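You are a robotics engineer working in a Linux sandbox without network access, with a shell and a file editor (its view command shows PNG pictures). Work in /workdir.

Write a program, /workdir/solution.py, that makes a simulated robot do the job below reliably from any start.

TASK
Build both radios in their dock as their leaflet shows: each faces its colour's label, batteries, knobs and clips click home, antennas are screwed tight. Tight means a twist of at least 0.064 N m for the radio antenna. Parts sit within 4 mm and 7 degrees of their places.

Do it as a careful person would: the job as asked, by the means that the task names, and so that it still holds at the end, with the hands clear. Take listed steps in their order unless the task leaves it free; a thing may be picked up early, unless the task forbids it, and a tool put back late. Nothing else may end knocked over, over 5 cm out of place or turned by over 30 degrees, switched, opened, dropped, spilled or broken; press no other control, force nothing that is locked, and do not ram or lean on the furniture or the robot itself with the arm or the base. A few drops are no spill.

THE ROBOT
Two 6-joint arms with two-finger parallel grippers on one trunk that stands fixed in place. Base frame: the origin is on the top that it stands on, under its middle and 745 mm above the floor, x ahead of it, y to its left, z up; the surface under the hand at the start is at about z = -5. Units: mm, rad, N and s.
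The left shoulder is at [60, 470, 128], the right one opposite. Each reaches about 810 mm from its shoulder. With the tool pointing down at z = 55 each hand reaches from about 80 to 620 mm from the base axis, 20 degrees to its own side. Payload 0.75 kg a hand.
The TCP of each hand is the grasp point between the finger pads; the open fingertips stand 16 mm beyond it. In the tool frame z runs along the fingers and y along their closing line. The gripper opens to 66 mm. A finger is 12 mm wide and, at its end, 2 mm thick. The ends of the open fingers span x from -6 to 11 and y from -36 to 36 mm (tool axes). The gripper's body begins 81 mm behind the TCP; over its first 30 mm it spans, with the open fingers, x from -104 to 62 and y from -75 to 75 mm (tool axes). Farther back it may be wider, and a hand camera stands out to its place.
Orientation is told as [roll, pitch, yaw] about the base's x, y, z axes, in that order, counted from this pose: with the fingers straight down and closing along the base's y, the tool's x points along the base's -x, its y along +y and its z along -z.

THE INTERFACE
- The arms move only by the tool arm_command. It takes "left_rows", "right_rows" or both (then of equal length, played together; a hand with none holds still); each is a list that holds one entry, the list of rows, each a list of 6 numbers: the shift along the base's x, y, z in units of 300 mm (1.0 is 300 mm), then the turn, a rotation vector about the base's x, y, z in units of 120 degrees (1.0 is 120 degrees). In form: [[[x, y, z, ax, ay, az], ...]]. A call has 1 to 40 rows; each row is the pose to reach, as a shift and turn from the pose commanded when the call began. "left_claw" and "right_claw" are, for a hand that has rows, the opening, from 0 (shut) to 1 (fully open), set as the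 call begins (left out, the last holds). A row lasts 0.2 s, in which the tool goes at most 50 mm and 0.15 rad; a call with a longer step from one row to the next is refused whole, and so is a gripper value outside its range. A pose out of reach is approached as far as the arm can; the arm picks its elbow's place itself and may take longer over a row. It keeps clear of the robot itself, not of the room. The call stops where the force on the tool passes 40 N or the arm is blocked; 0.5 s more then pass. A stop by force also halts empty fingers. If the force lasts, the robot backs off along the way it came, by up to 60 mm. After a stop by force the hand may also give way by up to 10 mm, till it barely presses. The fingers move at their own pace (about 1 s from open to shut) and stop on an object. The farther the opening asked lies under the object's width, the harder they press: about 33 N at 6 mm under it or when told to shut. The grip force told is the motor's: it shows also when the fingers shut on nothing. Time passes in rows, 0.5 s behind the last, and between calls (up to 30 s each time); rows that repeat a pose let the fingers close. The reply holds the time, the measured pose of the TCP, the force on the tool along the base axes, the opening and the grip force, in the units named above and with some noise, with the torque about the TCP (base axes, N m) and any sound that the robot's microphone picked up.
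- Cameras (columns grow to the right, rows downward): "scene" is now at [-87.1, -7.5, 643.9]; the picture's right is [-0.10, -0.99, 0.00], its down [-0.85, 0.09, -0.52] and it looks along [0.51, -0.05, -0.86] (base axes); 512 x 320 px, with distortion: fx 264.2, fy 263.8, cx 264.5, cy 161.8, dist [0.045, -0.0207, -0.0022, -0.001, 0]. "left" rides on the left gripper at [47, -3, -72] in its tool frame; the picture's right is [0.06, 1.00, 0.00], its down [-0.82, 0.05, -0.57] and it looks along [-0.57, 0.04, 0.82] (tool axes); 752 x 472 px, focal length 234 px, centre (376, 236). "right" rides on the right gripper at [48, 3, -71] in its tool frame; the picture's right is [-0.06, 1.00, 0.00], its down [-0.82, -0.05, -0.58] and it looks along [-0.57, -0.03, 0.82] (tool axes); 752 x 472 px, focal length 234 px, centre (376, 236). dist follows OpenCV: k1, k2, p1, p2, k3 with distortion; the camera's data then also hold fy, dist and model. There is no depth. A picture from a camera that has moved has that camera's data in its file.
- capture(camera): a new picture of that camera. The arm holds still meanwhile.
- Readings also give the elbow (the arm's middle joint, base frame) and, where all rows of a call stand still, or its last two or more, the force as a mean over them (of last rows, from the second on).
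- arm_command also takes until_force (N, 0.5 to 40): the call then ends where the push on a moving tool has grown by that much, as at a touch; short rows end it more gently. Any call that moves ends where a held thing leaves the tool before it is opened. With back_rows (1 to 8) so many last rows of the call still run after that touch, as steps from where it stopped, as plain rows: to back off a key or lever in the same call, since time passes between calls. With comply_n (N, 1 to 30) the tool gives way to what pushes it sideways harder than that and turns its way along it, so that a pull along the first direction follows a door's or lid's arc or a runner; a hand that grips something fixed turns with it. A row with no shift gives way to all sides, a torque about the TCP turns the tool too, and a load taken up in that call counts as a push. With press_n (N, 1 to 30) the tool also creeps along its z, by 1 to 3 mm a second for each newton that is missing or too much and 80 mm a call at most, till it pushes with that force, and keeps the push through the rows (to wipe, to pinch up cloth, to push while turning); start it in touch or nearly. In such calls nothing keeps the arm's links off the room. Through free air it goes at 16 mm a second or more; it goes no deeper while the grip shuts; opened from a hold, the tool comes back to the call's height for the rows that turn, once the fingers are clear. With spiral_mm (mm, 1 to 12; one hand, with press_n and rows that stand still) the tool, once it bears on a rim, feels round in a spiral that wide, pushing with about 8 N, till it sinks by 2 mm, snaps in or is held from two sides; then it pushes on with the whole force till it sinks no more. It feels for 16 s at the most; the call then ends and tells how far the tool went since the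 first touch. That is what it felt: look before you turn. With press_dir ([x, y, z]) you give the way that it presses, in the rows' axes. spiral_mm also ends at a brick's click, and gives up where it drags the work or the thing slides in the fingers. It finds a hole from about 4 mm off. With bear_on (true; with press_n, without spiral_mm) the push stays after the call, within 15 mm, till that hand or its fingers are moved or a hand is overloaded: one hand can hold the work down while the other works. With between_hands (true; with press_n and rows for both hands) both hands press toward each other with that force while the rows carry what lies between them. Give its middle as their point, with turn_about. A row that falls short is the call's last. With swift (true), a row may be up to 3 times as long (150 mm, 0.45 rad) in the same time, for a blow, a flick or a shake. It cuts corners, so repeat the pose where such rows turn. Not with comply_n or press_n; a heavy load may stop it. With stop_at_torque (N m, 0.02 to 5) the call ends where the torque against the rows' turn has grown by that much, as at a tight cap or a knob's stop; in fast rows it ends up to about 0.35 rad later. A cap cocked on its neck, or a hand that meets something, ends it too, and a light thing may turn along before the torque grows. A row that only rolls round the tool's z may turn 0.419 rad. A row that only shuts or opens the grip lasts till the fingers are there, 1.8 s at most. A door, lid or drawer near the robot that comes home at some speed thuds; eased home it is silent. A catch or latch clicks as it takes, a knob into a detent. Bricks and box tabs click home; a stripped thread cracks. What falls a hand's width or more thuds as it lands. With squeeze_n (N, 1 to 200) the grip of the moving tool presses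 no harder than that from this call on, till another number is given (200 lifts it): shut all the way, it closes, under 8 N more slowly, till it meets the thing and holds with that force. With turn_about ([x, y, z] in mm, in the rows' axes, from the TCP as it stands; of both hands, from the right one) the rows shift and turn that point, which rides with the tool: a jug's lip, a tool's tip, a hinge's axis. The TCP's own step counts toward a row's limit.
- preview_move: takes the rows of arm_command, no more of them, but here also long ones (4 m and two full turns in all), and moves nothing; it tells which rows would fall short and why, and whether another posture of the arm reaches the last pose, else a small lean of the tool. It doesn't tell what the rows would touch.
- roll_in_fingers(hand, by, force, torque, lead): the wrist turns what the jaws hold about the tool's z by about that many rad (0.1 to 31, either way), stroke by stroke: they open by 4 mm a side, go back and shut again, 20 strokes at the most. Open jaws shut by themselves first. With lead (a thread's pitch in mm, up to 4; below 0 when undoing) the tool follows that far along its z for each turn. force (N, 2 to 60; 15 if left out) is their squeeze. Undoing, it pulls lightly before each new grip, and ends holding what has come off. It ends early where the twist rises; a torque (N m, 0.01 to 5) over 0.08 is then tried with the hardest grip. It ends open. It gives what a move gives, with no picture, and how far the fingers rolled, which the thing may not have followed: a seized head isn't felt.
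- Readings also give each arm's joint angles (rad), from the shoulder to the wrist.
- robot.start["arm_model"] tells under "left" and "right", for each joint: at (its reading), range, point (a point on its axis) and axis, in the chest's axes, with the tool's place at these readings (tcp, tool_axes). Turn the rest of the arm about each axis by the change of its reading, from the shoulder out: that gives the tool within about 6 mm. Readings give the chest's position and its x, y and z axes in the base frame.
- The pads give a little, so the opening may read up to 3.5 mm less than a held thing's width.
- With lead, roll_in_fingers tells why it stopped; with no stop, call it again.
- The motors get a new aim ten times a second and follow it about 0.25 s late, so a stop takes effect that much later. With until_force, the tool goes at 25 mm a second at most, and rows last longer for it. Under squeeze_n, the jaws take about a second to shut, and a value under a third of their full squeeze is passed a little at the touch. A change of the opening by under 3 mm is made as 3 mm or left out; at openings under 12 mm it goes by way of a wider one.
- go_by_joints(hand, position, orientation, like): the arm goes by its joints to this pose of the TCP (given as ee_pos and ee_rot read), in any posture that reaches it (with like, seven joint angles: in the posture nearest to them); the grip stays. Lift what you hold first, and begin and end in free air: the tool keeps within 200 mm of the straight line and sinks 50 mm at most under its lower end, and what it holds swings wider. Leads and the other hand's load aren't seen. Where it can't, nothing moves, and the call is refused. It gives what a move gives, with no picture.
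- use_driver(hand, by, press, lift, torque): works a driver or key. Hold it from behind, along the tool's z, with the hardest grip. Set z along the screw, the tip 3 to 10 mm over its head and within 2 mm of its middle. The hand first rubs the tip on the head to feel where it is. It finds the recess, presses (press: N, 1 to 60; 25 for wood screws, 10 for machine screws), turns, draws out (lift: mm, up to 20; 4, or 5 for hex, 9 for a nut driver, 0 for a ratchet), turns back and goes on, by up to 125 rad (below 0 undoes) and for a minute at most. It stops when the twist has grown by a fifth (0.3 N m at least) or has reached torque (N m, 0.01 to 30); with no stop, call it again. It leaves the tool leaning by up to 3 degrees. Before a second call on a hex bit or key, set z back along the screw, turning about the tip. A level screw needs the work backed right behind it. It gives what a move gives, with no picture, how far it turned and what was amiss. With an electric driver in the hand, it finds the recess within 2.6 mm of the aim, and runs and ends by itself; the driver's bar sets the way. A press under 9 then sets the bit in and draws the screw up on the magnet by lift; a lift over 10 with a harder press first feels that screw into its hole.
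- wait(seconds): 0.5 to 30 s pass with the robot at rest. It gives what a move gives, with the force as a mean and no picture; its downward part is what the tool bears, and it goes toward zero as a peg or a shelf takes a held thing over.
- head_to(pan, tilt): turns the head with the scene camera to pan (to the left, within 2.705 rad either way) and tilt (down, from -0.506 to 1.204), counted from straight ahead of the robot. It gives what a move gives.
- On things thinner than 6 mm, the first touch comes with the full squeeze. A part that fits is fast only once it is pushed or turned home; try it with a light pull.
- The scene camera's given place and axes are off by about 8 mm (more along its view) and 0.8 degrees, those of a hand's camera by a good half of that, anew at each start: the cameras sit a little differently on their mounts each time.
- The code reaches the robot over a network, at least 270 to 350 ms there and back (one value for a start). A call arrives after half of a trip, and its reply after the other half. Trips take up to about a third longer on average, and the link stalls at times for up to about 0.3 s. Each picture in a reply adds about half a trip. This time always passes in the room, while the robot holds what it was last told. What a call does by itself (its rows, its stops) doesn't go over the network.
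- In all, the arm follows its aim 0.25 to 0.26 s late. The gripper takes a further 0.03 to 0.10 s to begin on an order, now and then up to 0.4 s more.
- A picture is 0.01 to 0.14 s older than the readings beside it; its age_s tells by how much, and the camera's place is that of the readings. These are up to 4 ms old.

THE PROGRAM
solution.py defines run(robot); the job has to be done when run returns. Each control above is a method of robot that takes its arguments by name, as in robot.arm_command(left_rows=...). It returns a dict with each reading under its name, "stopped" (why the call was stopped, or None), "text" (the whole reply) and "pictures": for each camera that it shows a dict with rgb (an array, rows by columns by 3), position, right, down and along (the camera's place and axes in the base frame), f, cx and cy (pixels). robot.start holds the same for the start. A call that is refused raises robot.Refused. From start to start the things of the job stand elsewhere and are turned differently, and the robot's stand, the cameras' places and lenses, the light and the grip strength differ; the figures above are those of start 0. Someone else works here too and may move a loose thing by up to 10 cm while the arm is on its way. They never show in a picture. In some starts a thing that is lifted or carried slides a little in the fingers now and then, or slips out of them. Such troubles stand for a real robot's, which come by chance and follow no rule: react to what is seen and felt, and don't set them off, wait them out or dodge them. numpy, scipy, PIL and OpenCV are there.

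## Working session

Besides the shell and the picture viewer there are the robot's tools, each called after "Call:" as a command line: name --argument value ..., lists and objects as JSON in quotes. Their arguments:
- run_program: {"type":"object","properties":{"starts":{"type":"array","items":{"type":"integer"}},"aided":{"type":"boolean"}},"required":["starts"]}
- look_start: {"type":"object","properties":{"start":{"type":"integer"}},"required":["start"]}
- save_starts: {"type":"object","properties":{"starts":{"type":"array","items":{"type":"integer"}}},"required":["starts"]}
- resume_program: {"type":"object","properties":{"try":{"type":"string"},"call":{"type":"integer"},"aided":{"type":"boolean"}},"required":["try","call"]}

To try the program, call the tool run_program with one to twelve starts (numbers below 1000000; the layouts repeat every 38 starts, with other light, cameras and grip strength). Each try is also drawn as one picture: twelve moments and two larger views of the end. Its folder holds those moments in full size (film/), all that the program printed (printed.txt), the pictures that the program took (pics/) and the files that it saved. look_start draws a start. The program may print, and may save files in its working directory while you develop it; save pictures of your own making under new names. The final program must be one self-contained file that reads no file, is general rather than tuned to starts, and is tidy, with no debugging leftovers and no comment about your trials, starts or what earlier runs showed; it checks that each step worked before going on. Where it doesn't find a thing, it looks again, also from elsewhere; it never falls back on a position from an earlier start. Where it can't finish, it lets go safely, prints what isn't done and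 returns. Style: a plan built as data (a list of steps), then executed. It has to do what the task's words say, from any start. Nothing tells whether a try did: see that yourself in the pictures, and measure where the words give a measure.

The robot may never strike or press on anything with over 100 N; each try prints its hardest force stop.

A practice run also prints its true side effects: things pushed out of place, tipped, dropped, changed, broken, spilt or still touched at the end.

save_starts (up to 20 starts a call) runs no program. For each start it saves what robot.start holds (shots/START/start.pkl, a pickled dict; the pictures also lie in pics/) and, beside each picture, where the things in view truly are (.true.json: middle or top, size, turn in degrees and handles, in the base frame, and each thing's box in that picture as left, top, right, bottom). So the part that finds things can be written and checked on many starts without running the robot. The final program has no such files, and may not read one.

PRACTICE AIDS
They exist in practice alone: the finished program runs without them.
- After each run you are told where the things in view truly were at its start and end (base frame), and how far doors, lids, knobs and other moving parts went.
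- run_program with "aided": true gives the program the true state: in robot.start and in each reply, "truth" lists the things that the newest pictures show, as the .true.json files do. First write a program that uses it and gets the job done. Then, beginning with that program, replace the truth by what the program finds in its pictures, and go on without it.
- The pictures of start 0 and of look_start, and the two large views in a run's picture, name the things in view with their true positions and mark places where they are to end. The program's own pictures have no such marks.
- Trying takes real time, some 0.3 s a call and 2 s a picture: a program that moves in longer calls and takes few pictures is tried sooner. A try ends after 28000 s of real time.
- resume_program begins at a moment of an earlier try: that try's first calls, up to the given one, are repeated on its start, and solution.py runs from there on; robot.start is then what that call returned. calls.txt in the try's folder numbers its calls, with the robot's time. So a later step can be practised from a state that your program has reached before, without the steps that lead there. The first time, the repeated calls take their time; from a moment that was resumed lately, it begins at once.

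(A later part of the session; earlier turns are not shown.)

```bash
cd /workdir && cat src/i_skills.py src/j_job.py
```

```text
# ---------------------------------------------------------------- handling parts

THREAD, TIGHT = 6 * np.pi, .09  # the turn of an antenna till it seats, and the twist to reach, in N m
PLAY_IN_DOCK = doubt((1, 1, .1), (.8, .6, 1.2))


def approach(bench, part, move):
    """Looks at a loose part from close by and brings the tool to it."""
    arm, part.pose = move.arm, move.start
    bench.reach(arm, backed(part.pose @ move.grip.pose, STAND_OFF), move.grip.opening)
    bench.confirm(part, bench.look(arm))
    tool = part.pose @ move.grip.pose
    near = arm.eased(backed(tool, 20))
    with bench.trying(tool):
        arm.slide(near)
        arm.trim(near, PINCH, 1.2, 3)
        arm.slide(tool, 7)
        arm.trim(tool, PINCH, 1.2)
        if length(carry(arm.tool, PINCH) - carry(tool, PINCH)) > 5:
            raise Setback("the fingers did not get to the " + part.kind.name)


def holds(arm, move):
    return -4.5 < arm.gap - move.grip.width < 2


def check_hold(arm, move):
    if not holds(arm, move):
        raise Setback("the part is not in the fingers")


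def take(bench, part, move):
    arm, grip = move.arm, move.grip
    approach(bench, part, move)
    arm.grip(0, squeeze_n=200)
    off = change(pose(PINCH), inv(arm.tool) @ part.pose @ grip.pose @ pose(PINCH)) * (1, 0, 1, .5, 1, 0)
    bench.views = []
    arm.load, arm.grasp = part, grip.pose @ pose(PINCH) @ inv(moved(pose(PINCH), off))
    trace("  gripped", arm.gap, off * [1, 1, 1, 57, 57, 57])  # DEBUG
    with bench.trying(arm.tool):
        check_hold(arm, move)
    arm.slide(lifted(arm.tool, 15), 8)
    clear = arm.eased(lifted(arm.tool, LIFT - 15))
    if hand_room(clear[None], hand_balls(arm.gap, part.shape, arm.grasp)[-1:], bench.leaflets)[0] > 0:
        arm.slide(clear)
    check_hold(arm, move)


def see_load(bench, arm, host=None):
    """Measures how the load sits in the fingers and where its host stands.

    Returns the frame that turns a true pose of the tool into the pose that its readings then give.
    """
    view, part = bench.look(arm), arm.load
    tool = view.pose @ inv(arm.model.mount())
    down, spread, fits = unit(-tool[2, :3] * (1, 0, 1)), doubt((.6, .3, .6), (1, 4, 1)), []
    spread[:3, :3] += 9 * np.outer(down, down)
    for turned, slid in itertools.product((0, -6, 6, -14, 14), (0, 3, 6, 9, 12, 16, -4)):
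        part.pose = tool @ pose(PINCH + down * slid, rot(Y * turned * DEG)) @ pose(-PINCH) @ inv(arm.grasp)
        share = bench.refit(part, [view], tool @ pose(PINCH), spread, 8)
        off = change(tool @ pose(PINCH), part.pose @ arm.grasp @ pose(PINCH))
        fits.append((share - .006 * length(off[:3]) - (length(off[3:]) / (25 * DEG)) ** 2, share, part.pose))
        if share > .92 or (len(fits) > 6 and max(fit[1] for fit in fits) > .8):
            break
    _, share, part.pose = best_first(fits)[0]
    debug_view(bench, view, part, share, change(pose(PINCH), inv(tool) @ part.pose @ arm.grasp @ pose(PINCH)))  # DEBUG
    if share < .35:
        raise Setback("the %s has turned in the fingers" % part.kind.name)
    arm.grasp = inv(part.pose) @ tool
    if host:
        share = bench.refit(host, [view], host.pose, PLAY_IN_DOCK)
        debug_view(bench, view, host, share)  # DEBUG
    return arm.tool @ inv(tool)


def hover(bench, arm, frame, height):
    bench.reach(arm, lifted(frame, height) @ pose(Y * 8 * (arm.load.kind in (BATTERIES, CLIPS))) @ arm.grasp)


def let_go(arm, gap, push=0):
    """Opens the fingers, while the hand bears down with no more than the push, and draws them off."""
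    arm.follow([arm.joints] * 2, push=push)
    if arm.load:
        arm.load.pose, arm.load.views = arm.tool @ inv(arm.grasp), []
    arm.load, tool = None, arm.tool
    arm.grip(gap)
    near, far = arm.eased(backed(tool, 20)), arm.eased(backed(tool, STAND_OFF))
    arm.follow(arm.paced([*arm.line(near), *arm.line(far, near)], 12))


def park(bench, part, move):
    """Puts the part down where it can be taken in a better way."""
    arm = move.arm
    hover(bench, arm, move.end, 35)
    tool = see_load(bench, arm) @ move.end @ arm.grasp
    arm.slide(lifted(tool, 10), 8)
    arm.trim(lifted(tool, 10), PINCH, 1.2, 3)
    for push in (2, 4, 6):
        if arm.tool[2, 3] > tool[2, 3] + 1.2:
            arm.slide(tool, 4, push=push)
    trace("  parked", change(tool, arm.tool) * [1, 1, 1, 57, 57, 57], arm.force)  # DEBUG
    let_go(arm, move.grip.opening)
    part.pose = move.end


def shove(bench, part, move):
    """Pushes the part along the ground with the shut fingers."""
    arm, way = move.arm, move.end @ inv(move.start)
    approach(bench, part, move)
    arm.slide(way @ part.pose @ move.grip.pose, 6, push=0)
    trace("  shoved", way[:3, 3], change(part.pose @ move.grip.pose, arm.tool)[:3], arm.force, arm.gap)  # DEBUG
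    part.pose, part.views, bench.views = way @ part.pose, [], []
    let_go(arm, 0)


def free_hand(bench, part, move):
    """After a setback: puts a part that is still held back where it was, and draws the fingers off."""
    arm = move.arm
    if arm.load:
        with suppress(Setback):
            check_hold(arm, move)
            arm.slide(arm.eased(lifted(arm.tool, 30)), 8)
            park(bench, part, move._replace(end=move.start))
            part.doubtful = True
    if arm.load:
        part.pose = arm.tool @ inv(arm.grasp)
        bench.forget(part)
        if arm.gap > 3:
            way = lifted(arm.tool, -np.arange(0, 400, 2)[:, None])
            room = hand_room(way, hand_balls(arm.gap, part.shape, arm.grasp), bench.things())
            arm.slide(way[np.argmax(room < 1)], push=0)
    if arm.load or hand_room(arm.tool[None], hand_balls(arm.gap), bench.things())[0] < 10:
        let_go(arm, max(move.grip.opening, arm.gap + 6))


def sinks(arm, move, tool, enough):
    """Lowers the tool from this pose by degrees; returns whether it sank far enough before it met something."""
    for depth in np.arange(7, enough + 8, 2.5):
        arm.slide(lifted(tool, -depth), 4, push=0)
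        check_hold(arm, move)
        sunk = tool[2, 3] - arm.tool[2, 3]
        trace("  entered", carry(arm.tool, PINCH) - carry(tool, PINCH), arm.force)  # DEBUG
        if sunk > enough or arm.snaps or depth - sunk > 5.5:
            break
    return sunk > enough or arm.snaps > 0


def feel_post(arm, home, step):
    """The height of the tool at which its load, held a little aside, stands on top of the post."""
    beside = lifted(pose(-5 * X) @ home, step.mouth)
    arm.slide(lifted(beside, 6), 8)
    arm.trim(lifted(beside, 5), inv(arm.grasp)[:3, 3], 1.2, 3)
    arm.slide(lifted(beside, -7), 4, push=2)
    trace("  post at", carry(arm.tool, PINCH) - carry(home, PINCH))  # DEBUG
    height = arm.tool[2, 3]
    arm.slide(lifted(beside, 6), 8)
    return height


def insert(bench, part, move, step):
    """Lowers the part into its seat, feeling around for the mouth. Returns the tool's pose for the part at home."""
    arm, host = move.arm, bench.radios.get(step.side)
    arm.snaps, arm.pops, turn = 0, 0, inv(bench.seat(step)) @ move.end
    hover(bench, arm, move.end, step.mouth + (25 if host else 40))
    home = see_load(bench, arm, host) @ bench.seat(step) @ turn @ arm.grasp
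    rim = feel_post(arm, home, step) if part.kind is ANTENNAS else np.inf
    for attempt in range(18):
        aside = pose(rot(Z * 2.4 * attempt) @ X * .65 * max(attempt - 1, 0) ** .5 + Y * step.back)
        arm.slide(aside @ lifted(home, step.mouth + 6), 8)
        if attempt % 3 == 0:
            home = see_load(bench, arm, host) @ bench.seat(step) @ turn @ arm.grasp
        arm.trim(aside @ lifted(home, step.mouth + 5), PINCH if part.kind is CLIPS else inv(arm.grasp)[:3, 3], .9, 3)
        if sinks(arm, move, aside @ lifted(home, step.mouth), np.clip(step.mouth / 3, 3, 5.5)):
            arm.slide(pose(-Y * step.back) @ home, 7, push=3)
            trace("  lowered", change(home, arm.tool) * [1, 1, 1, 57, 57, 57], arm.force, float(rim - arm.tool[2, 3]))  # DEBUG
            if arm.tool[2, 3] < rim - 2.7:
                return pose(-Y * step.back) @ home
    raise Setback("the %s does not go into its place" % part.kind.name)


def set_down(bench, move, step, home):
    arm = move.arm
    for force in (6, 12):
        if arm.tool[2, 3] > home[2, 3] + 2.5:
            arm.slide(home, 4, push=force)
    if arm.tool[2, 3] > home[2, 3] + 9:
        raise Setback("the %s sticks on the dock's rim" % step.kind.name)
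    let_go(arm, move.grip.opening)


def clicks(arm, tool, bias, count=1):
    """Presses down at this pose, harder and harder and against any drift, till so many clicks are heard."""
    aside = bias
    for force in (12, 20, 28, 30, 32, 34):
        if arm.clicks < count:
            arm.follow([arm.model.joints(pose(aside) @ tool)] * 4, push=force)
            aside = np.clip(aside + (carry(tool, PINCH) - carry(arm.tool, PINCH)) * (1, 1, 0), -7, 7)
            trace("  pressed", force, arm.clicks, change(tool, arm.tool) * [1, 1, 1, 57, 57, 57], arm.force)  # DEBUG
    return arm.clicks >= count


def press_on_top(bench, arm, step):
    """Presses a part that is in its seat with the shut fingertips."""
    view, host = bench.look(arm), bench.radios[step.side]
    bench.refit(host, [view], host.pose, PLAY_IN_DOCK)
    seat = arm.model.camera(arm.joints) @ inv(view.pose) @ bench.seat(step)
    top = carry(seat, step.kind.shape.high * Z + 3 * step.back * Y)
    tools = arm.eased(pose(top, DOWN) @ SPINS @ pose((-PAD_X, 0, -TIP_Z)))
    tool = tools[access_costs(bench, arm, lifted(tools, 4), 0, 0, arm.load).argmin()]
    bench.reach(arm, lifted(tool, 35), 0)
    arm.trim(lifted(tool, 18), PINCH)
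    arm.slide(tool, 4, push=3)
    clicks(arm, tool, -3 * step.back * Y, arm.clicks + 1)
    let_go(arm, 0)
    arm.grip(OPEN)


def click_home(bench, move, step, home):
    """Presses the part in and lets it go; a knob or clip that has not clicked has to be seen in its seat first."""
    arm = move.arm
    clicks(arm, home, -2 * step.back * Y)
    if not arm.snaps and step.kind is not BATTERIES:
        see_load(bench, arm, bench.radios[step.side])
        trace("  unclicked", arm.load.middle - carry(bench.seat(step), arm.load.shape.middle))  # DEBUG
        if length(arm.load.middle - carry(bench.seat(step), arm.load.shape.middle)) > 4.5:
            raise Setback("the %s missed its seat" % step.kind.name)
    let_go(arm, move.grip.opening, 5)


def screw_tight(bench, move, step, home):
    """Turns the antenna in, stroke by stroke; the light grip slips before the thread can come to harm."""
    arm, neck, rolled = move.arm, bench.seat(step) @ pose(Z * 49), 0
    arm.follow([arm.joints] * 2, push=0)
    arm.load.pose, arm.load = bench.seat(step), None
    span = 2.75 if arm.joints[4] < 1.75 else 2.05
    while rolled < 2 * THREAD:
        arm.grip(28)
        arm.roll(-span - arm.joints[5], .35)
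        upright = pose(neck[:3, 3], rot(swing(arm.tool[:3, 2], -neck[:3, 2])) @ arm.tool[:3, :3]) @ pose(-X * PAD_X / 3)
        view = bench.look(arm)
        arm.trim(arm.model.camera(arm.joints) @ inv(view.pose) @ upright, Z * 12, 1.1)
        arm.grip(0, squeeze_n=24)
        check_hold(arm, move)
        stopped = arm.roll(2 * span - .4, .25, stop_at_torque=TIGHT)
        rolled += max(arm.joints[5] + span, 2)
        trace("  stroke", rolled, "twist %.3f" % arm.twist, arm.force, arm.tool[:3, 3] - neck[:3, 3], arm.gap)  # DEBUG
        if holds(arm, move) and (stopped or arm.twist > TIGHT):
            twists = []
            for angle in (.3, .1, .1):
                arm.roll(angle, .06)
                twists.append(arm.twist * holds(arm, move))
            trace("  twists", np.array(twists) * 100)  # DEBUG
            if np.median(twists) > TIGHT and rolled > .85 * THREAD:
                print("An antenna is tight at %.3f N m." % np.median(twists))
                return let_go(arm, 40, 4)
    raise Setback("the antenna does not come tight")


# ---------------------------------------------------------------- the job

PATIENCE, MOST_MOVES = 10, 28  # setbacks and moves in one step
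COLOURS = {-1: "yellow", 1: "blue"}
POCKETS = {side: (50 * side, 0, POCKET_Z) for side in SIDES}

# seat: the part's place in its radio, or a body's in the dock; mouth: how far above it the part begins to be guided;
# back: how far toward the radio's back it is held on the way in
Step = namedtuple("Step", "kind side seat mouth back fasten")
PLAN = [Step(YELLOW_BODY, -1, POCKETS[-1], 22, 0, set_down),
        Step(BLUE_BODY, 1, POCKETS[1], 22, 0, set_down),
        *[Step(BATTERIES, side, (0, 10, 26), 59, 1, click_home) for side in SIDES],
        *[Step(GREY_KNOBS, side, (0, -9, 110), 8, 0, click_home) for side in SIDES],
        *[Step(RED_KNOBS, side, (19.3, -9, 110), 8, 0, click_home) for side in SIDES],
        *[Step(CLIPS, side, (0, 13, 49), 7, .5, click_home) for side in SIDES],
        *[Step(ANTENNAS, side, (-19.3, -9, 110), 9, 0, screw_tight) for side in SIDES]]


def check_clicks(bench, arm, part, step):
    """Presses on the radio's parts, the newest first, while one has not clicked or has popped out again."""
    wanted = step.fasten is click_home
    bench.parts.remove(part)
    try:
        for other in PLAN[PLAN.index(step)::-1]:
            if other.side == step.side and other.fasten is click_home and arm.clicks < wanted:
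                press_on_top(bench, arm, other)
    finally:
        bench.parts.append(part)
    if arm.clicks < wanted:
        raise Setback("the %s did not click home" % step.kind.name)


def sits_in_dock(bench, arm, radio, side):
    """Looks whether a radio sits in the pocket on that side."""
    view = bench.look(arm)
    share = bench.refit(radio, [view], radio.pose, PLAY_IN_DOCK)
    debug_view(bench, view, radio, share)  # DEBUG
    off = change(pose(POCKETS[side]), radio.pose)
    return share > .5 and length(off[:3]) < 4 and length(off[3:]) < 6 * DEG


def build_in(bench, arm, part, step):
    """Counts the part as built in; a body has to be seen in its pocket first."""
    part.pose, radio = bench.seat(step), bench.radios.get(step.side)
    if radio:
        radio.shape = radio.shape.joined(part.shape, step.seat)
        bench.parts.remove(part)
        radio.doubtful = not sits_in_dock(bench, arm, radio, step.side)
        radio.doubtful and trace("  RADIO DOUBTFUL")  # DEBUG
    elif sits_in_dock(bench, arm, part, step.side):
        bench.radios[step.side] = part
    else:
        raise Setback("the %s does not sit in the dock" % part.kind.name)
    bench.needed.remove(step.kind)


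def advance(bench, step):
    """Moves the step's part once: into its seat, or to where it is easier to take. Returns whether it is built in."""
    part = bench.get(step)
    move = next_move(bench, part, step)
    trace("==", step.kind.name, step.side, move.arm.name, float(move.cost), "last" if move.purpose == SEAT else move.end[:3, 3], move.end[:3, 2], "lean", [round(np.arccos(-.99999 * (f @ move.grip.pose)[2, 2]) / DEG) for f in (move.start, move.end)], move.grip[1:], ["", "", "SKEW", "SHOVE"][move.purpose])  # DEBUG
    try:
        if move.purpose == SHOVE:
            shove(bench, part, move)
        elif move.purpose == SEAT:
            take(bench, part, move)
            step.fasten(bench, move, step, insert(bench, part, move, step))
            check_clicks(bench, move.arm, part, step)
            build_in(bench, move.arm, part, step)
        else:
            take(bench, part, move)
            park(bench, part, move)
        part.doubtful, bench.focus = move.purpose in (SHOVE, RESCUE), part.middle
    except Setback as setback:
        trace("!", str(setback))  # DEBUG
        free_hand(bench, part, move)
        raise
    return move.purpose == SEAT


def carry_out(bench, step):
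    """Does one step, with new attempts after setbacks."""
    troubles, bench.focus = [], 2000 * step.side * X
    for _ in range(MOST_MOVES):
        try:
            if advance(bench, step):
                return
        except Setback as setback:
            troubles.append(str(setback))
            print("Setback: %s." % setback)
            trace("!!", troubles[-1])  # DEBUG
            if len(troubles) == PATIENCE:
                break
    raise Setback(troubles[-1] if troubles else "the %s could not be turned the right way" % step.kind.name)


def run(robot):
    bench, to_do = Bench(robot, [step.kind for step in PLAN]), list(PLAN)
    try:
        bench.find_bearings()
        bench.survey()
        while to_do:
            carry_out(bench, to_do[0])
            to_do.pop(0)
        print("Both radios are built.")
    except Setback as setback:
        names = ["%s (%s radio)" % (step.kind.name, COLOURS[step.side]) for step in to_do]
        print("Stopped: %s. Not done: %s." % (setback, ", ".join(names)))
    for side, radio in bench.radios.items():
        if radio.doubtful:
            print("The %s radio was not clearly seen to sit in the dock." % COLOURS[side])
    for arm in bench.arms:
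        if arm.model:
            with suppress(Setback):
                bench.withdraw(arm)
```

```bash
cd /workdir && cat src/b_shapes.py; cat dev/t_pl.py; cat dev/t_un.py dev/t_un2.py; cat dev/both.sh dev/ed.py
```

```text
# ---------------------------------------------------------------- the things of the job

TABLE_Z = -10.0
DOCK_TOP, POCKET_Z = 42.0, 20.0
SIDES = (-1, 1)

DOCK = Thing(Shape(
    box((-100, 100), (-55, 55), (0, DOCK_TOP), DARK, 2, 4),
    box((-78, -22), (-49, -30), (42.1, 42.3), YELLOW), box((22, 78), (-49, -30), (42.1, 42.3), BLUE),
    *[box((s * 20.5, s * 79.5), (-21.5, 21.5), (42, 42.05), DARK) for s in SIDES]))
BOARD = Thing(Shape(box((-380, 380), (-110, 130), (-.6, -.5), LIGHT, 0, 8),
                    box((-379.5, 379.5), (-109.5, 129.5), (TABLE_Z, -.7), spacing=50)))
BOARD_RIM = Thing(Shape(*[box((s * 379, s * 380), (-110, 130), (TABLE_Z, 0), spacing=50) for s in SIDES],
                        *[box((-380, 380), (y - .5, y + .5), (TABLE_Z, 0), spacing=50) for y in (-110, 130)]))
STANDS = [Thing(shape, pose((s * x, y, 0))) for s in SIDES for x, y, shape in (
    (270, 70, Shape(*[box((-20, 20), (k * 9, k * 13), (0, 18), GREY, .5) for k in SIDES])),
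    (325, -30, Shape(box((-12, 12), (-8, 8), (0, 62), GREY, 1))),
    (345, 70, Shape(lathe(0, 0, [(0, 12), (10, 12)], GREY))))]
FIXTURES = [DOCK, BOARD] + STANDS
SHEET = np.array([(-210, -92, 1), (210, -92, 1), (210, 43, 265), (-210, 43, 265)], float)
LEAFLET = Shape(Solid([*SHEET - 4 * Y, *SHEET + 3 * Y], spacing=50),
                Solid([*SHEET * (.7, 1, 1), (-147, 96, 0), (147, 96, 0)], spacing=50))


def body_shape(ink):
    """A radio's body, from the middle of its underside; the screen looks along -y."""
    return Shape(box((-28, 28), (-20, 2), (0, 110), ink, 4), box((-28, 28), (-8, 20), (0, 26), ink, 3.6),
                 *[box((s * 25, s * 28), (-2, 13.6), (22, 84.5), ink, .5) for s in SIDES],
                 *[lathe(x, -9, [(110, 3), (118, 3)], sides=8) for x in (-19.3, 0, 19.3)],
                 box((-22, 22), (-20.3, -20.1), (37, 102), DARK), box((-28.3, -28.1), (-15, -3), (58, 90), DARK))


BATTERY = Shape(box((-24, 24), (-8, 8), (0, 78), DARK, 2), box((-17, 17), (8.1, 8.3), (20, 50), LIGHT))
CLIP = Shape(box((-15, 15), (-10.5, 10.5), (55, 68), DARK, 1.8), box((-12, 12), (7.6, 10.5), (0, 56), DARK, .4))
GREY_KNOB = Shape(lathe(0, 0, [(0, 7.4), (22, 7.4)], GREY, 1.2, 1.2),
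                  *[lathe(0, 0, [(z - .1, 6.8), (z + .1, 6.8)], GREY) for z in (0, 22)])
RED_KNOB = Shape(lathe(0, 0, [(0, 7.1), (17, 7.1)], RED, 1, 1.2))
ANTENNA = Shape(lathe(0, 0, [(0, 7.5), (46, 7.5), (55, 5.5)], DARK), lathe(0, 0, [(53, 5.5), (85, 5)], DARK, 1))


def finger_pieces(sections, side, ink=NONE, spacing=4.0):
    """Solids between cross-sections (z, x from, x to, y from, y to); y counts outward from the pad."""
    rings = [[(x, side * y, z) for x in (x0, x1) for y in (y0, y1)] for z, x0, x1, y0, y1 in sections]
    return [Solid(a + b, ink, 0, spacing) for a, b in zip(rings, rings[1:])]


FINGER_TIP = [(16, -1.47, 8.37, 0, 1.88), (-15, -12.67, 14.62, 3.09, 15.43)]
FINGER_ROOT = [(-14, -12.67, 14.62, 2.8, 15.43), (-35, -27, 22, 4, 25), (-45, -31, 29, 5, 28),
               (-56, -31, 29, 5.5, 29), (-72, -22, 22, 5.5, 30)]
FINGERS = [Shape(*finger_pieces(FINGER_TIP, s, DARK, 1), *finger_pieces(FINGER_ROOT, s, spacing=12)) for s in SIDES]
OPEN = 66.0


def fingers_at(tool, gap):
    return [Thing(shape, tool @ pose(Y * s * gap / 2)) for s, shape in zip(SIDES, FINGERS)]


# ---------------------------------------------------------------- kinds of parts and ways to hold them

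PAD_X, TIP_Z = 3.5, 16.0  # the middle of the pads and the fingers' ends, in the tool's frame
PINCH = np.array([PAD_X, 0, 12])
STAND_OFF, LIFT = 50.0, 45.0  # how far the tool comes along its fingers to a part, and how far it leaves upward
TILTS = [0, 180] + [s * t for s in SIDES for t in (15, 30, 38, 45, 52, 60, 75, 90, 105, 120, 135, 150)]
Grip = namedtuple("Grip", "pose width opening cost")


def backed(tool, by):
    return tool @ pose(-Z * by)


def lifted(tool, by):
    return pose(Z * by) @ tool


class Kind:
    """A kind of part; its rests are the tilts about x, in degrees, at which it can be put down."""

    def __init__(self, name, shape, ink, is_round, rests, choice):
        self.name, self.shape, self.ink, self.round, self.rests = name, shape, ink, is_round, rests
        self.footprint = np.prod(sorted(shape.high - shape.low)[:2])
        self.grips = [grip for grip in choice if self.room(grip.pose, grip.width + 6) > 2
                      and self.room(backed(grip.pose, STAND_OFF), grip.opening) > 8]

    def room(self, tool, gap):
        """How far the fingers stay from the part itself."""
        return min(Thing(self.shape).distance(carry(f.pose, f.shape.points)).min() for f in fingers_at(tool, gap))


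def grips(across, width, points, fits, cost=0.0, tilts=TILTS, way=-Z):
    """Tool poses in a part's frame that pinch it at these points, coming this way or tilted away from it.

    Each fit tells how far the fingertips pass the point, and how much wider than the part they open.
    """
    found = []
    for (k, point), tilt, (n, (depth, play)), s in itertools.product(enumerate(points), tilts, enumerate(fits), SIDES):
        along = rot(across * tilt * DEG) @ way
        turn = np.stack([np.cross(s * across, along), s * across, along], 1)
        tool = pose(point - turn @ (PAD_X, 0, TIP_Z - depth), turn)
        found.append(Grip(tool, width, min(width + play, OPEN), cost + .5 * k + 1.5 * n))
    return found


DEEP, SHALLOW = [(7, 12), (3, 12), (2, 6)], [(6, 12), (3, 12), (.5, 12), (.5, 6)]
BODY_GRIPS = [
    *grips(Y, 22, [(0, -9, 94), (0, -9, 60), (0, -9, 103)], [(18, 12), (7, 12)]),
    *grips(X, 56, [(0, -9, 97), (0, -7, 50), (0, 0, 16)], [(6, 12)], 1),
    *grips(Y, 22, [(-18, -9, 97)], [(7, 12)], 1, (-45, -60, -75, -90)),
    *grips(Y, 22, [(18, -9, 97)], [(7, 12)], 1, (45, 60, 75, 90))]
YELLOW_BODY = Kind("yellow body", body_shape(YELLOW), YELLOW, False, (0, 90, -96), BODY_GRIPS)
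BLUE_BODY = Kind("blue body", body_shape(BLUE), BLUE, False, (0, 90, -96), BODY_GRIPS)
BATTERIES = Kind("battery", BATTERY, DARK, False, (0, 90, -90),
                 grips(X, 48, [(0, 0, 66), (0, 0, 39), (0, 0, 10)], DEEP) + grips(Y, 16, [(0, 0, 64)], DEEP[:1], 1)
                 + grips(X, 48, [(0, 3.5, 72), (0, 5.5, 72)], DEEP[:2], 0, [0]))
CLIPS = Kind("clip", CLIP, DARK, False, (72, -90),
             grips(X, 30, [(0, 0, 61.5), (0, 5, 61.5)], [(13, 12)] + DEEP) + grips(Y, 21, [(0, 0, 61.5)], DEEP[:1], 1)
             + grips(X, 24, [(0, 9, 38), (0, 9, 20)], SHALLOW[1::2], 4, [s * t for s in SIDES for t in (45, 70, 95)]))
GREY_KNOBS = Kind("grey knob", GREY_KNOB, GREY, True, (0, 90, -90),
                  grips(X, 14.8, [(0, 0, 11), (0, 0, 15)], SHALLOW) + grips(Z, 22, [(0, 0, 11)], SHALLOW, 1, [0], -Y))
RED_KNOBS = Kind("red knob", RED_KNOB, RED, True, (0, 90, -90),
                 grips(X, 14.2, [(0, 0, 10)], SHALLOW) + grips(Z, 17, [(0, 0, 8.5)], SHALLOW, 1, [0], -Y))
ANTENNAS = Kind("antenna", ANTENNA, DARK, True, (0, 90, -90), grips(X, 15, [(0, 0, 38)], SHALLOW))
KNOBS = GREY_KNOBS, RED_KNOBS


class Part(Thing):
    """A thing to be built in, with the views that show it where it is now."""

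    def __init__(self, kind, frame, views=()):
        super().__init__(kind.shape, frame)
        self.kind, self.views, self.doubtful = kind, list(views), False

    def flip(self, axis):
        self.pose = self.pose @ pose(self.shape.middle, rot(axis * np.pi)) @ pose(-self.shape.middle)
        return self
from t_mkb import *
def ben(run,a,z):
    f='/tmp/pl_%s.pkl'%run
    if not os.path.exists(f):b=replay_views(run,9,a,z);b.robot.next=None;dump(b,f)
    return load(f)
if __name__=='__main__':
  ims=[]
  for run,a,z in ('043_start2316',455,560),('043_start2319',447,476):
    b=ben(run,a,z);S=b.arms[1].base.pose;c=carry(S,(100,100,-125))
    V=[v for v in sorted(b.views,key=lambda v:length(v.eye-c)) if v.shows(c)][:8]
    def sc(w,h,top):
        t=Thing(Shape(box((0,w),(0,h),(top-.05,top),GREY)),S);return share_of(sum(v.support(v.outline(t)) for v in V))
    best=max((sc(w,h,top),w,h,top) for w in range(96,107,2) for h in range(96,107,2) for top in range(-130,-104,2));print(best,'table',carry(inv(S),(380,0,-10))[2])
    _,w,h,top=best
    ims+=[draw(v,[Thing(Shape(box((0,w),(0,h),(top-.05,top),GREY)),S)],2,around(v,c,75)) for v in V[:4]]
  show(ims,4)
"crops of a base-frame spot from an unaided run's pictures"
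from tools import *
def crops(run,spot,first=0,last=10**6,n=5,r=70,z=1.8):
    V=[]
    for f in glob.glob(f'/workdir/runs/{run}/pics/*_*t.json'):
        k=int(f.split('/')[-1].split('_')[0]);p=json.load(open(f))
        if first<=k<=last:
            p['rgb']=np.zeros((472,752,3),np.uint8);v=View(p,camera_pose(p));u=v.project(np.array(spot,float))
            if 90<u[0]<660 and 30<u[1]<200:V.append((length(v.eye-spot),k,v,f))
    ims=[]
    for d,k,v,f in sorted(V,key=lambda x:x[0])[:n]:
        v.rgb=cv2.imread(f[:-4]+'png')[...,::-1];ims.append(draw(v,[],z,around(v,spot,r),'#%d %d'%(k,d)))
    return ims
if __name__=='__main__':
    show(crops('042_start2316',(156,-378,11),700)+crops('042_start2319',(257,-294,74),700),5)
from tools import *
def seq(run,a,z):
    F=sorted((int(f.split('/')[-1].split('_')[0]),f) for f in glob.glob(f'/workdir/runs/{run}/pics/*_*t.json'))
    return [(k,f) for k,f in F if a<=k<=z]
if len(sys.argv)==4:print(' '.join('%d%s%s'%(k,f.split('_')[-1][0],np.array(json.load(open(f))['position']).astype(int).tolist()) for k,f in seq(sys.argv[1],int(sys.argv[2]),int(sys.argv[3]))).replace(', ',','))
else:
    ims=[]
    for a in sys.argv[1:]:
        if '_' in a:run=a;continue
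        im=cv2.imread(seq(run,int(a),int(a))[0][1][:-4]+'png')[70:370,226:526].copy();cv2.putText(im,a,(4,18),0,.6,(0,0,255),2);ims.append(im)
    show(ims,4)
#!/bin/sh
cd /workdir; cat src/*.py > dev/lib.py; cd dev; export OMP_NUM_THREADS=1; (python $1 0 > /tmp/a1 2>&1 & python $1 1 > /tmp/a2 2>&1; wait); cat /tmp/a1 /tmp/a2
def sub(f,a,b,c=1):
    import glob
    f=glob.glob('/workdir/src/%s_*.py'%f)[0] if len(f)==1 else f
    s=open(f).read();assert a in s,(f,a);open(f,'w').write(s.replace(a,b,c))
def cut(f,a,z,b):
    "replace from a up to (not including) z; z=None: to the end"
    import glob
    f=glob.glob('/workdir/src/%s_*.py'%f)[0] if len(f)==1 else f
    s=open(f).read();i=s.index(a);j=len(s) if z is None else s.index(z,i+1);open(f,'w').write(s[:i]+b+s[j:])
```

```bash
cd /workdir && cat dev/t_mkb.py dev/tools.py; cat src/c_vision.py | sed -n 1,227p; ls runs | tail -30; nproc
```

```text
from tools import *
import os
def stream(run):
    f=open(f'/workdir/runs/{run}/log.pkls','rb')
    while f.peek(1):yield pickle.load(f)
class R2(Replay):
    def __init__(s,st):s.start=st
    def capture(s,**k):return s.next
    def arm_command(s,**k):return s.last
def rebuild(run):
    L=stream(run);st=next(L)[2];r=R2(st);r.last=st;b=Bench(r,[s.kind for s in PLAN]);T=[]
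    for n,kw,o in L:
        for t in o.get('truth') or []:
            if not any(t['name']==u['name'] and length(np.subtract(t['centre'],u['centre']))<14 for u in T):T.append(t)
        r.next=o
        if n=='capture':
            if kw['camera']=='scene':b.find_bearings()
            else:
                a=b.arms[kw['camera']=='right'];b.look(a);vs=[v for v in b.views if v.arm is a]
                if len(vs)==10:b.see_fingers(a,vs)
                if len(b.views)==20:break
        else:
            r.last=o
            for a in b.arms:a.read(o)
    b.truth=T;b.D=true_dock(T)
    for l in b.leaflets:place_leaflet(l,[b.overview]+b.views)
    return b
ALL=sorted(r for r in os.listdir('/workdir/runs') if r[:3] in os.environ.get('R','029 030 032 033').split())
def get(run):
    f='/tmp/bench_%s.pkl'%run
    if not os.path.exists(f):dump(rebuild(run),f)
    return load(f)
if __name__=='__main__':
    for run in ALL[int(sys.argv[1])::2]:b=get(run);print(run[2:].replace('_start',':'),len([t for t in b.truth if t['name'] in KN]),end=' ',flush=True)
def replay_views(run,state,a,z):
    "the bench of a saved state, with the views of calls a..z"
    b,st=load(f'/workdir/runs/{run}/state{state}.pkl');b.views=[];b.robot=b.arms[0].robot=b.arms[1].robot=R2(st)
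    for i,(n,kw,o) in enumerate(stream(run)):
        if i>z:return b
        if n!='capture':[x.read(o) for x in b.arms]
        elif i>=a and kw['camera']!='scene':b.robot.next=o;b.look(b.arms[kw['camera']=='right']).n=i;b.T=o.get('truth')
    return b
import sys,pickle,json,glob,time
sys.path.insert(0,'/workdir/dev')
from lib import *
import lib
from mont import mont
from tab import truth
np.set_printoptions(precision=2,suppress=True,linewidth=200)
def draw(v,things,z=2,bx=None,tag=None,col=(0,255,0),others=()):
    bx=bx or (0,0,v.rgb.shape[1],v.rgb.shape[0])
    im=cv2.warpAffine(v.rgb[...,::-1].copy(),np.array([[z,0,-bx[0]*z+(z-1)/2],[0,z,-bx[1]*z+(z-1)/2]],float),(int((bx[2]-bx[0])*z),int((bx[3]-bx[1])*z)),flags=cv2.INTER_CUBIC)
    if things:
        for p in (v.project(v.outlines(things,others)[0])+.5-bx[:2])*z-.5:cv2.circle(im,(int(p[0]*8),int(p[1]*8)),5,col,-1,cv2.LINE_AA,3)
    if tag is not None: cv2.putText(im,str(tag),(3,14),0,.5,(0,0,255),1)
    return im
def around(v,p,r):
    u=v.project(np.array(p)[None])[0];return (int(u[0])-r,int(u[1])-r,int(u[0])+r,int(u[1])+r)
def show(ims,cols,name='a'):cv2.imwrite(f'/workdir/pics/{name}.png',mont(ims,cols))
def true_dock(T):
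    A=sorted([t['centre'] for t in T if 'antenna' in t['name']],key=lambda c:-c[1]);A=np.array(A,float)
    R=rot(swing(X,unit((A[-1]-A[0])*(1,1,0))));return pose((A[0]+A[-1])/2-R@(0,70,42.5),R)
HALF={'body':59,'battery':39,'clip':34,'grey':11,'red':8.5,'antenna':42.5,'leaflet':132.5}
def true_pose(t,dock):
    h=[v for k,v in HALF.items() if k in t['name']]
    return inv(dock)@pose(t['centre'],rot(Z*t['yaw']*DEG)@rot(X*t['tilt']*DEG))@pose(-Z*(h[0] if h else 0))
def read_log(run):
    import os
    if os.path.exists(f'/workdir/runs/{run}/log.pkl'):return pickle.load(open(f'/workdir/runs/{run}/log.pkl','rb'))
    L=[];f=open(f'/workdir/runs/{run}/log.pkls','rb')
    while f.peek(1):L.append(pickle.load(f))
    return L
class Fake:
    def __init__(s,start):s.start=start
    def capture(s,**k):return s.next
    def arm_command(s,**k):return s.start
def rebuild(run,upto=18):
    L=read_log(run);r=Fake(L[0][2]);b=Bench(r);b.truth={}
    for n,kw,o in L:
        if len(b.views)>=upto:break
        for t in o.get('truth') or []:b.truth[t['name'],tuple(np.round(np.array(t['centre'])/1))]=t
        r.next=o
        if n=='capture':
            if kw['camera']=='scene':b.find_bearings()
            else:
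                a=b.arms[kw['camera']=='right'];b.look(a);vs=[v for v in b.views if v.arm is a]
                if len(vs)==9:b.see_fingers(a,vs)
        else:
            for a in b.arms:a.read(o)
    T=[]
    for l in b.leaflets:place_leaflet(l,b.views)
    for t in b.truth.values():
        if not any(t['name']==u['name'] and length(np.subtract(t['centre'],u['centre']))<14 for u in T):T.append(t)
    b.truth=T;b.D=true_dock(T)
    return b
KN={'yellow radio body':YELLOW_BODY,'blue radio body':BLUE_BODY,'battery pack':BATTERIES,'belt clip':CLIPS,'grey channel knob':GREY_KNOBS,'red volume knob':RED_KNOBS,'radio antenna':ANTENNAS}
def true_bench(s):
    st=pickle.load(open(f'/workdir/shots/{s}/start.pkl','rb'));b=Bench(Fake(st));T=truth(s);D=true_dock(T)
    b.scenery+=[Thing(TRUNK,inv(D))]+[Thing(ARM_BASE,inv(D)@a.shoulder) for a in b.arms]
    for l,t in zip(b.leaflets,[t for t in T if 'leaf' in t['name']]):l.pose=true_pose(t,D)
    for a in b.arms:a.model=Calibration(inv(D)@a.shoulder,a.mount);a.joints=a.rest;a.base=Thing(ARM_BASE,inv(D)@a.shoulder)
    b.parts=[Part(KN[t['name']],true_pose(t,D)) for t in T if t['name'] in KN]
    return b
def _named(robot):
    d={k:v for k,v in lib.__dict__.items() if isinstance(v,(Shape,Thing,Kind))};d.update({'STAND%d'%i:t for i,t in enumerate(STANDS)});return d
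def cached(run):
    import os
    f='/tmp/bench_%s.pkl'%run
    if not os.path.exists(f):
        b=rebuild(run);ids={id(v):k for k,v in _named(0).items()};b.robot.next=None
        for v in b.views:v.blurred={}
        class P(pickle.Pickler):
            def persistent_id(s,o):return ids.get(id(o))
        with open(f,'wb') as h:P(h).dump(b)
    class U(pickle.Unpickler):
        def persistent_load(s,k):return _named(0)[k]
    return U(open(f,'rb')).load()
RUNS=['012_start0','012_start5','021_start4']+['024_start%d'%s for s in (3,7,13,14,15,17,20,26,34,37)]
class Replay:
    class Refused(Exception):pass
    def __init__(s,run):s.L=read_log(run);s.start=s.L[0][2];s.i=0
    def __getattr__(s,n):
        def f(**kw):
            s.i+=1;assert s.L[s.i][0]==n,(s.i,n,s.L[s.i][0]);return s.L[s.i][2]
        return f
def _gs(v):return {k:x for k,x in v.__dict__.items() if k not in('tone','white')}|{'blurred':{}}
View.__getstate__=_gs
def dump(o,f):
    ids={id(v):k for k,v in _named(0).items()}
    class P(pickle.Pickler):
        def persistent_id(s,o):return 'robot' if isinstance(o,(Replay,)) else ids.get(id(o))
    with open(f,'wb') as h:P(h).dump(o)
def load(f):
    class U(pickle.Unpickler):
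        def persistent_load(s,k):return None if k=='robot' else _named(0)[k]
    return U(open(f,'rb')).load()
lib.trace=lib.debug_view=lib.debug_guess=lib.debug_truth=lambda *a:0


# ---------------------------------------------------------------- pictures and outlines

CIRCLE = rot(Z * np.linspace(0, 2 * np.pi, 16, False)[:, None]) @ X
BURNT_OUT = 249


def camera_pose(picture):
    turn = np.stack([picture["right"], picture["down"], picture["along"]], 1)
    return pose(picture["position"], rot(rotvec(turn)))


def sample(image, pixels, smooth=True, outside=None):
    """The image's values at these pixels (an array of any shape whose last axis is column, row)."""
    flat = pixels.reshape(-1, 2).astype(np.float32)
    rows = np.pad(flat, ((0, 1024 - len(flat) % 1024), (0, 0))).reshape(-1, 1024, 2)
    border = dict(borderMode=cv2.BORDER_REPLICATE) if outside is None else dict(borderValue=(outside,) * 4)
    values = cv2.remap(image, np.clip(rows, -9, 9999), None, int(smooth), **border)
    return values.reshape((-1,) + image.shape[2:])[:len(flat)].reshape(pixels.shape[:-1] + image.shape[2:])


class View:
    """A picture without distortion, and the pose of the camera that took it."""

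    def __init__(self, picture, frame):
        self.rgb, self.f, self.pose = np.ascontiguousarray(picture["rgb"], np.uint8), picture["f"], frame
        self.centre = np.array([picture["cx"], picture["cy"]]) - .5
        if "dist" in picture:
            lens = np.array([[self.f, 0, self.centre[0]], [0, picture["fy"], self.centre[1]], [0, 0, 1]])
            plain = lens.copy()
            plain[1, 1] = self.f
            self.rgb = cv2.undistort(self.rgb, lens, np.array(picture["dist"], float), None, plain)
        self.blind, self.blurred = np.zeros(self.rgb.shape[:2], np.uint8), {}

    @property
    def eye(self):
        return self.pose[:3, 3]

    def project(self, points):
        local = carry(inv(self.pose), points)
        return self.f * local[..., :2] / np.maximum(local[..., 2:], 1e-3) + self.centre

    def on_level(self, pixels, height):
        """Where the rays of these pixels meet the level plane at that height."""
        rays = np.c_[(pixels - self.centre) / self.f, np.ones(len(pixels))] @ self.pose[:3, :3].T
        return self.eye + rays * (height - self.eye[2]) / rays[:, 2:]

    def shows(self, points):
        return sample(self.blind, self.project(points), False, 1) == 0

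    def cover(self, things, margin=0):
        """The mask of the pixels that the things take up, widened by a margin."""
        mask = np.zeros_like(self.blind)
        for thing in things:
            eye = carry(inv(thing.pose), self.eye)
            for solid in thing.shape.solids:
                points = carry(thing.pose, np.vstack([solid.corners, solid.outline(eye)[0]]))
                points = points[(points - self.eye) @ self.pose[:3, 2] > 5]
                if len(points) > 2:
                    corners = cv2.convexHull(np.round(self.project(points) * 4).astype(np.int32))
                    cv2.fillConvexPoly(mask, corners, 1, shift=2)
        return cv2.dilate(mask, np.ones((2 * margin + 1,) * 2, np.uint8))

    def outline(self, thing, others=()):
        """The visible points of a thing's outline, the way out of it at each, their inks and their weights."""
        eye, solids = carry(inv(thing.pose), self.eye), thing.shape.solids
        rims = {k: solid.outline(eye) for k, solid in enumerate(solids) if solid.ink != NONE}
        owner = np.concatenate([np.full(len(rim[0]), k) for k, rim in rims.items()])
        points, out, spans = (np.concatenate(column) for column in zip(*rims.values()))
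        points, out = carry(thing.pose, points), out @ thing.pose[:3, :3].T
        inks = np.array([solid.ink for solid in solids])[owner]
        is_print = np.array([np.ptp(solid.corners, axis=0).min() < .3 for solid in solids])[owner]
        beside, first, behind = points + out * np.where(is_print, 0, .3)[:, None], np.full(len(inks), np.inf), 0 * inks
        for other in dict.fromkeys([thing, *others]):
            for k, (near, ink, entry) in enumerate(other.meets(self.eye, beside)):
                closer = (entry < first[near]) & ((other is not thing) | (owner[near] != k))
                first[near[closer]], behind[near[closer]] = entry[closer], ink
        seen = self.shows(points) & (first > .998)
        weight = np.minimum(spans * self.f / 3, 2) * np.where((behind == inks) & ~is_print, .2, 1)
        return points[seen], out[seen], inks[seen], weight[seen]

    def outlines(self, things, others=()):
        return [np.concatenate(column) for column in zip(*[self.outline(t, [*things, *others]) for t in things])]

    def contrast(self, pixels, out, inks, blur):
        """How well (-1 to 1) the picture, blurred by so many pixels, shows outline points at these pixels."""
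        if blur not in self.blurred:
            self.blurred[blur] = cv2.GaussianBlur(self.rgb, (0, 0), blur * .6)
        normal, seen = unit((out @ self.pose[:3, :3])[:, :2]), sample(self.blind, pixels, False, 1) == 0
        if GREY in inks:  # neither darker nor lighter for sure, so only the direction of the edge counts
            right, down = normal.T
            return (sample(self.grain, pixels) * np.c_[right ** 2 - down ** 2, 2 * right * down]).sum(-1) * seen
        inner, outer = (sample(self.blurred[blur], pixels + s * blur * normal).astype(np.float32) for s in SIDES)
        drop = np.einsum("...ij,ij->...i", inner - outer, INKS[inks]) / ((inner + outer) @ INKS[LIGHT] / 2 + 15)
        return np.tanh(2.5 * drop) * seen

    @cached_property
    def grain(self):
        """At each pixel, the cosine and the sine of twice the direction in which the tone changes sharply."""
        down, right = np.gradient(self.tone - cv2.GaussianBlur(self.tone, (0, 0), 2))
        return np.dstack([right ** 2 - down ** 2, 2 * right * down]) / (right ** 2 + down ** 2 + 4e-5)[..., None]

    @cached_property
    def tone(self):
        return np.log(cv2.GaussianBlur(self.rgb @ INKS[LIGHT], (0, 0), .7) + 15)

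    @cached_property
    def white(self):
        """The colour of the bright ground; the more of the picture is burnt out, the farther it is off the scale."""
        shown = np.median(self.rgb[self.tone >= np.percentile(self.tone[self.blind == 0], 70)], 0)
        burnt = np.mean(self.rgb[self.blind == 0] > BURNT_OUT)
        return (shown * (1 + 1.4 * burnt ** 3)).astype(np.float32)

    def trust(self, points, inks):
        """How much it counts what shows at outline points: grey is lost where the picture is burnt out."""
        burnt = sample(self.rgb, self.project(points)[:, None] + 2 * CIRCLE[::2, :2]).mean(2).min(1) > BURNT_OUT
        return np.where(burnt & (inks == GREY), .25, 1)

    def edges(self, points, out, inks, reach):
        """The picture's edges across each outline point: how many pixels beyond it, and how clear (0 to 1)."""
        normal = unit((out @ self.pose[:3, :3])[:, :2])[:, None]
        steps = np.arange(-reach - 2, reach + 2.1, .5)
        pixels = self.project(points)[:, None] + normal * steps[:, None]
        along = normal[..., ::-1] * (-1, 1)
        colours = np.mean([sample(self.rgb, pixels + n * along) for n in (-1, 0, 1)], 0, np.float32)
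        fall, light = colours[:, 1:-5] - colours[:, 5:-1], colours @ INKS[LIGHT]
        drop = (fall @ INKS[inks][..., None])[..., 0]
        drop[inks == GREY] = 1.5 * length(fall[inks == GREY])
        before, at, after = drop[:, :-2], drop[:, 1:-1], drop[:, 2:]
        peak = (at >= before) & (at > after) & (sample(self.blind, pixels[:, 4:-4], False, 1) == 0)
        offsets = steps[4:-4] + np.clip((before - after) / np.minimum(before - 2 * at + after, -1e-6), -1, 1) / 4
        glare = .9 * (light[:, 8:] - light[:, :-8]) / (light[:, 8:] + light[:, :-8] + 1)  # light spreads into dark
        return offsets + glare, peak * np.tanh(np.maximum(at / (light[:, 4:-4] + 15) - .04, 0) / .25)

    def gains(self, points, out, pivot):
        """By how many pixels each outline point moves outward with a step about the pivot."""
        depth = (points - self.eye) @ self.pose[:3, 2]
        gain = out * (self.f / depth / length((out @ self.pose[:3, :3])[:, :2]))[:, None]
        return np.c_[gain, np.cross(points - pivot, gain)]

    def pull(self, outline, pivot, reach):
        """Normal equations (6 x 7) for the step about the pivot that lays an outline on the picture's edges."""
        points, out, inks, weight = outline
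        if not len(points):
            return np.zeros((6, 7))
        offsets, clear = self.edges(points, out, inks, reach)
        best = np.arange(len(points)), (clear * np.exp(-.5 * (offsets / reach) ** 2)).argmax(1)
        rows, scale = self.gains(points, out, pivot), max(reach / 3.5, .6)
        weight = weight * clear[best] / (1 + (offsets[best] / scale) ** 2) ** 2 / (2 * scale) ** 2
        return (rows * weight[:, None]).T @ np.c_[rows, offsets[best]]

    def ballot(self, outline, pivot, reach):
        """A function that tells, for many steps about the pivot, how much of the outline comes to lie on edges."""
        points, out, inks, weight = outline
        clear, rows = self.edges(points, out, inks, reach)[1] ** .7, self.gains(points, out, pivot)

        def count(steps, slack):
            bell = -np.linspace(-1, 1, int(4 * slack) + 1) ** 2
            table = np.pad(ndimage.grey_dilation(clear, structure=bell[None]), ((0, 0), (1, 1)), constant_values=.1)
            cells = np.clip((2 * (steps @ rows.T + reach) + 1.5).astype(int), 0, table.shape[1] - 1)
            return table[np.arange(len(rows)), cells] @ weight

        return count

    def support(self, outline):
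        """How much of the outline lies on an edge of the picture, and how much there is of it."""
        points, out, inks, weight = outline
        if not len(points):
            return np.zeros(2)
        (offsets, clear), weight = self.edges(points, out, inks, 2), weight * self.trust(points, inks)
        return np.array([weight @ (np.clip(1.8 - np.abs(offsets), 0, 1) * (clear > .1)).max(1), weight.sum()])


def share_of(support):
    return support[0] / max(support[1], 5)


def settle(frame, pull, reaches, spread, prior=None):
    """Moves a pose onto the pictures' edges; pull(pose, reach) gives the normal equations."""
    prior, stiffness = frame if prior is None else prior, np.linalg.inv(spread)
    for reach in reaches:
        system = pull(frame, reach)
        step = np.linalg.solve(system[:, :6] + stiffness, system[:, 6] + stiffness @ change(frame, prior))
        frame = moved(frame, step)
    return frame


def hunt(frame, spread, merit, rounds, count=400):
    """Random search that narrows in on the pose of highest merit(poses, round)."""
    mean = np.zeros(6)
    for stage in rounds:
        steps = mean + DICE.standard_normal((count, 6)) @ np.linalg.cholesky(spread + doubt(.01, .001)).T
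        best = steps[np.argsort(-merit(moved(frame, steps), stage))[:count // 16]]
        mean, spread = best.mean(0), 1.2 * np.cov(best.T) + .05 * spread
    return moved(frame, mean)


def fixture_pull(view, others, reach):
    system = view.pull(view.outlines(FIXTURES, others), view.eye, reach)
    system[:, 6] *= -1
    return system


def locate_camera(view, spread, others=()):
    """Finds a view's pose from the dock and the board; returns the share of their outline that fits."""
    prior = view.pose
    points, out, inks, _ = view.outlines([DOCK, BOARD], others)
    chosen = DICE.permutation(np.flatnonzero(length(points - view.eye) < 2 * view.eye[2] + 100))[:400]
    if len(chosen) < 20:
        return 0.0
    points, out, inks = points[chosen], out[chosen], inks[chosen]

    def seen_from(frames):
        return view.project(carry(prior @ inv(frames), points))

    def merit(frames, blur):
        return view.contrast(seen_from(frames), out, inks, blur).mean(1)

    def pull(frame, reach):
        view.pose = frame
        return fixture_pull(view, others, reach)

    scatter = np.median(length(seen_from(moved(prior, DICE.multivariate_normal(np.zeros(6), spread, 30))).std(0)))
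    start = hunt(prior, spread, merit, (7, 7, 5, 5, 4, 3, 2), 600) if scatter > 2.5 else prior
    view.pose = settle(start, pull, (7, 5, 3, 2, 2) if scatter > 1 else (5, 3, 2), spread, prior)
    return share_of(view.support(view.outlines([DOCK, BOARD], others)))
039_start53
039_start54
039_start55
039_start56
040_start48
040_start57
040_start58
040_start59
040_start60
040_start61
040_start64
040_start65
041_start1168
041_start1169
041_start1170
041_start1171
041_start1172
041_start1173
041_start1174
041_start1175
042_start2316
042_start2317
042_start2318
042_start2319
042_start2320
042_start2321
042_start2322
042_start2323
043_start2316
043_start2319
2
```

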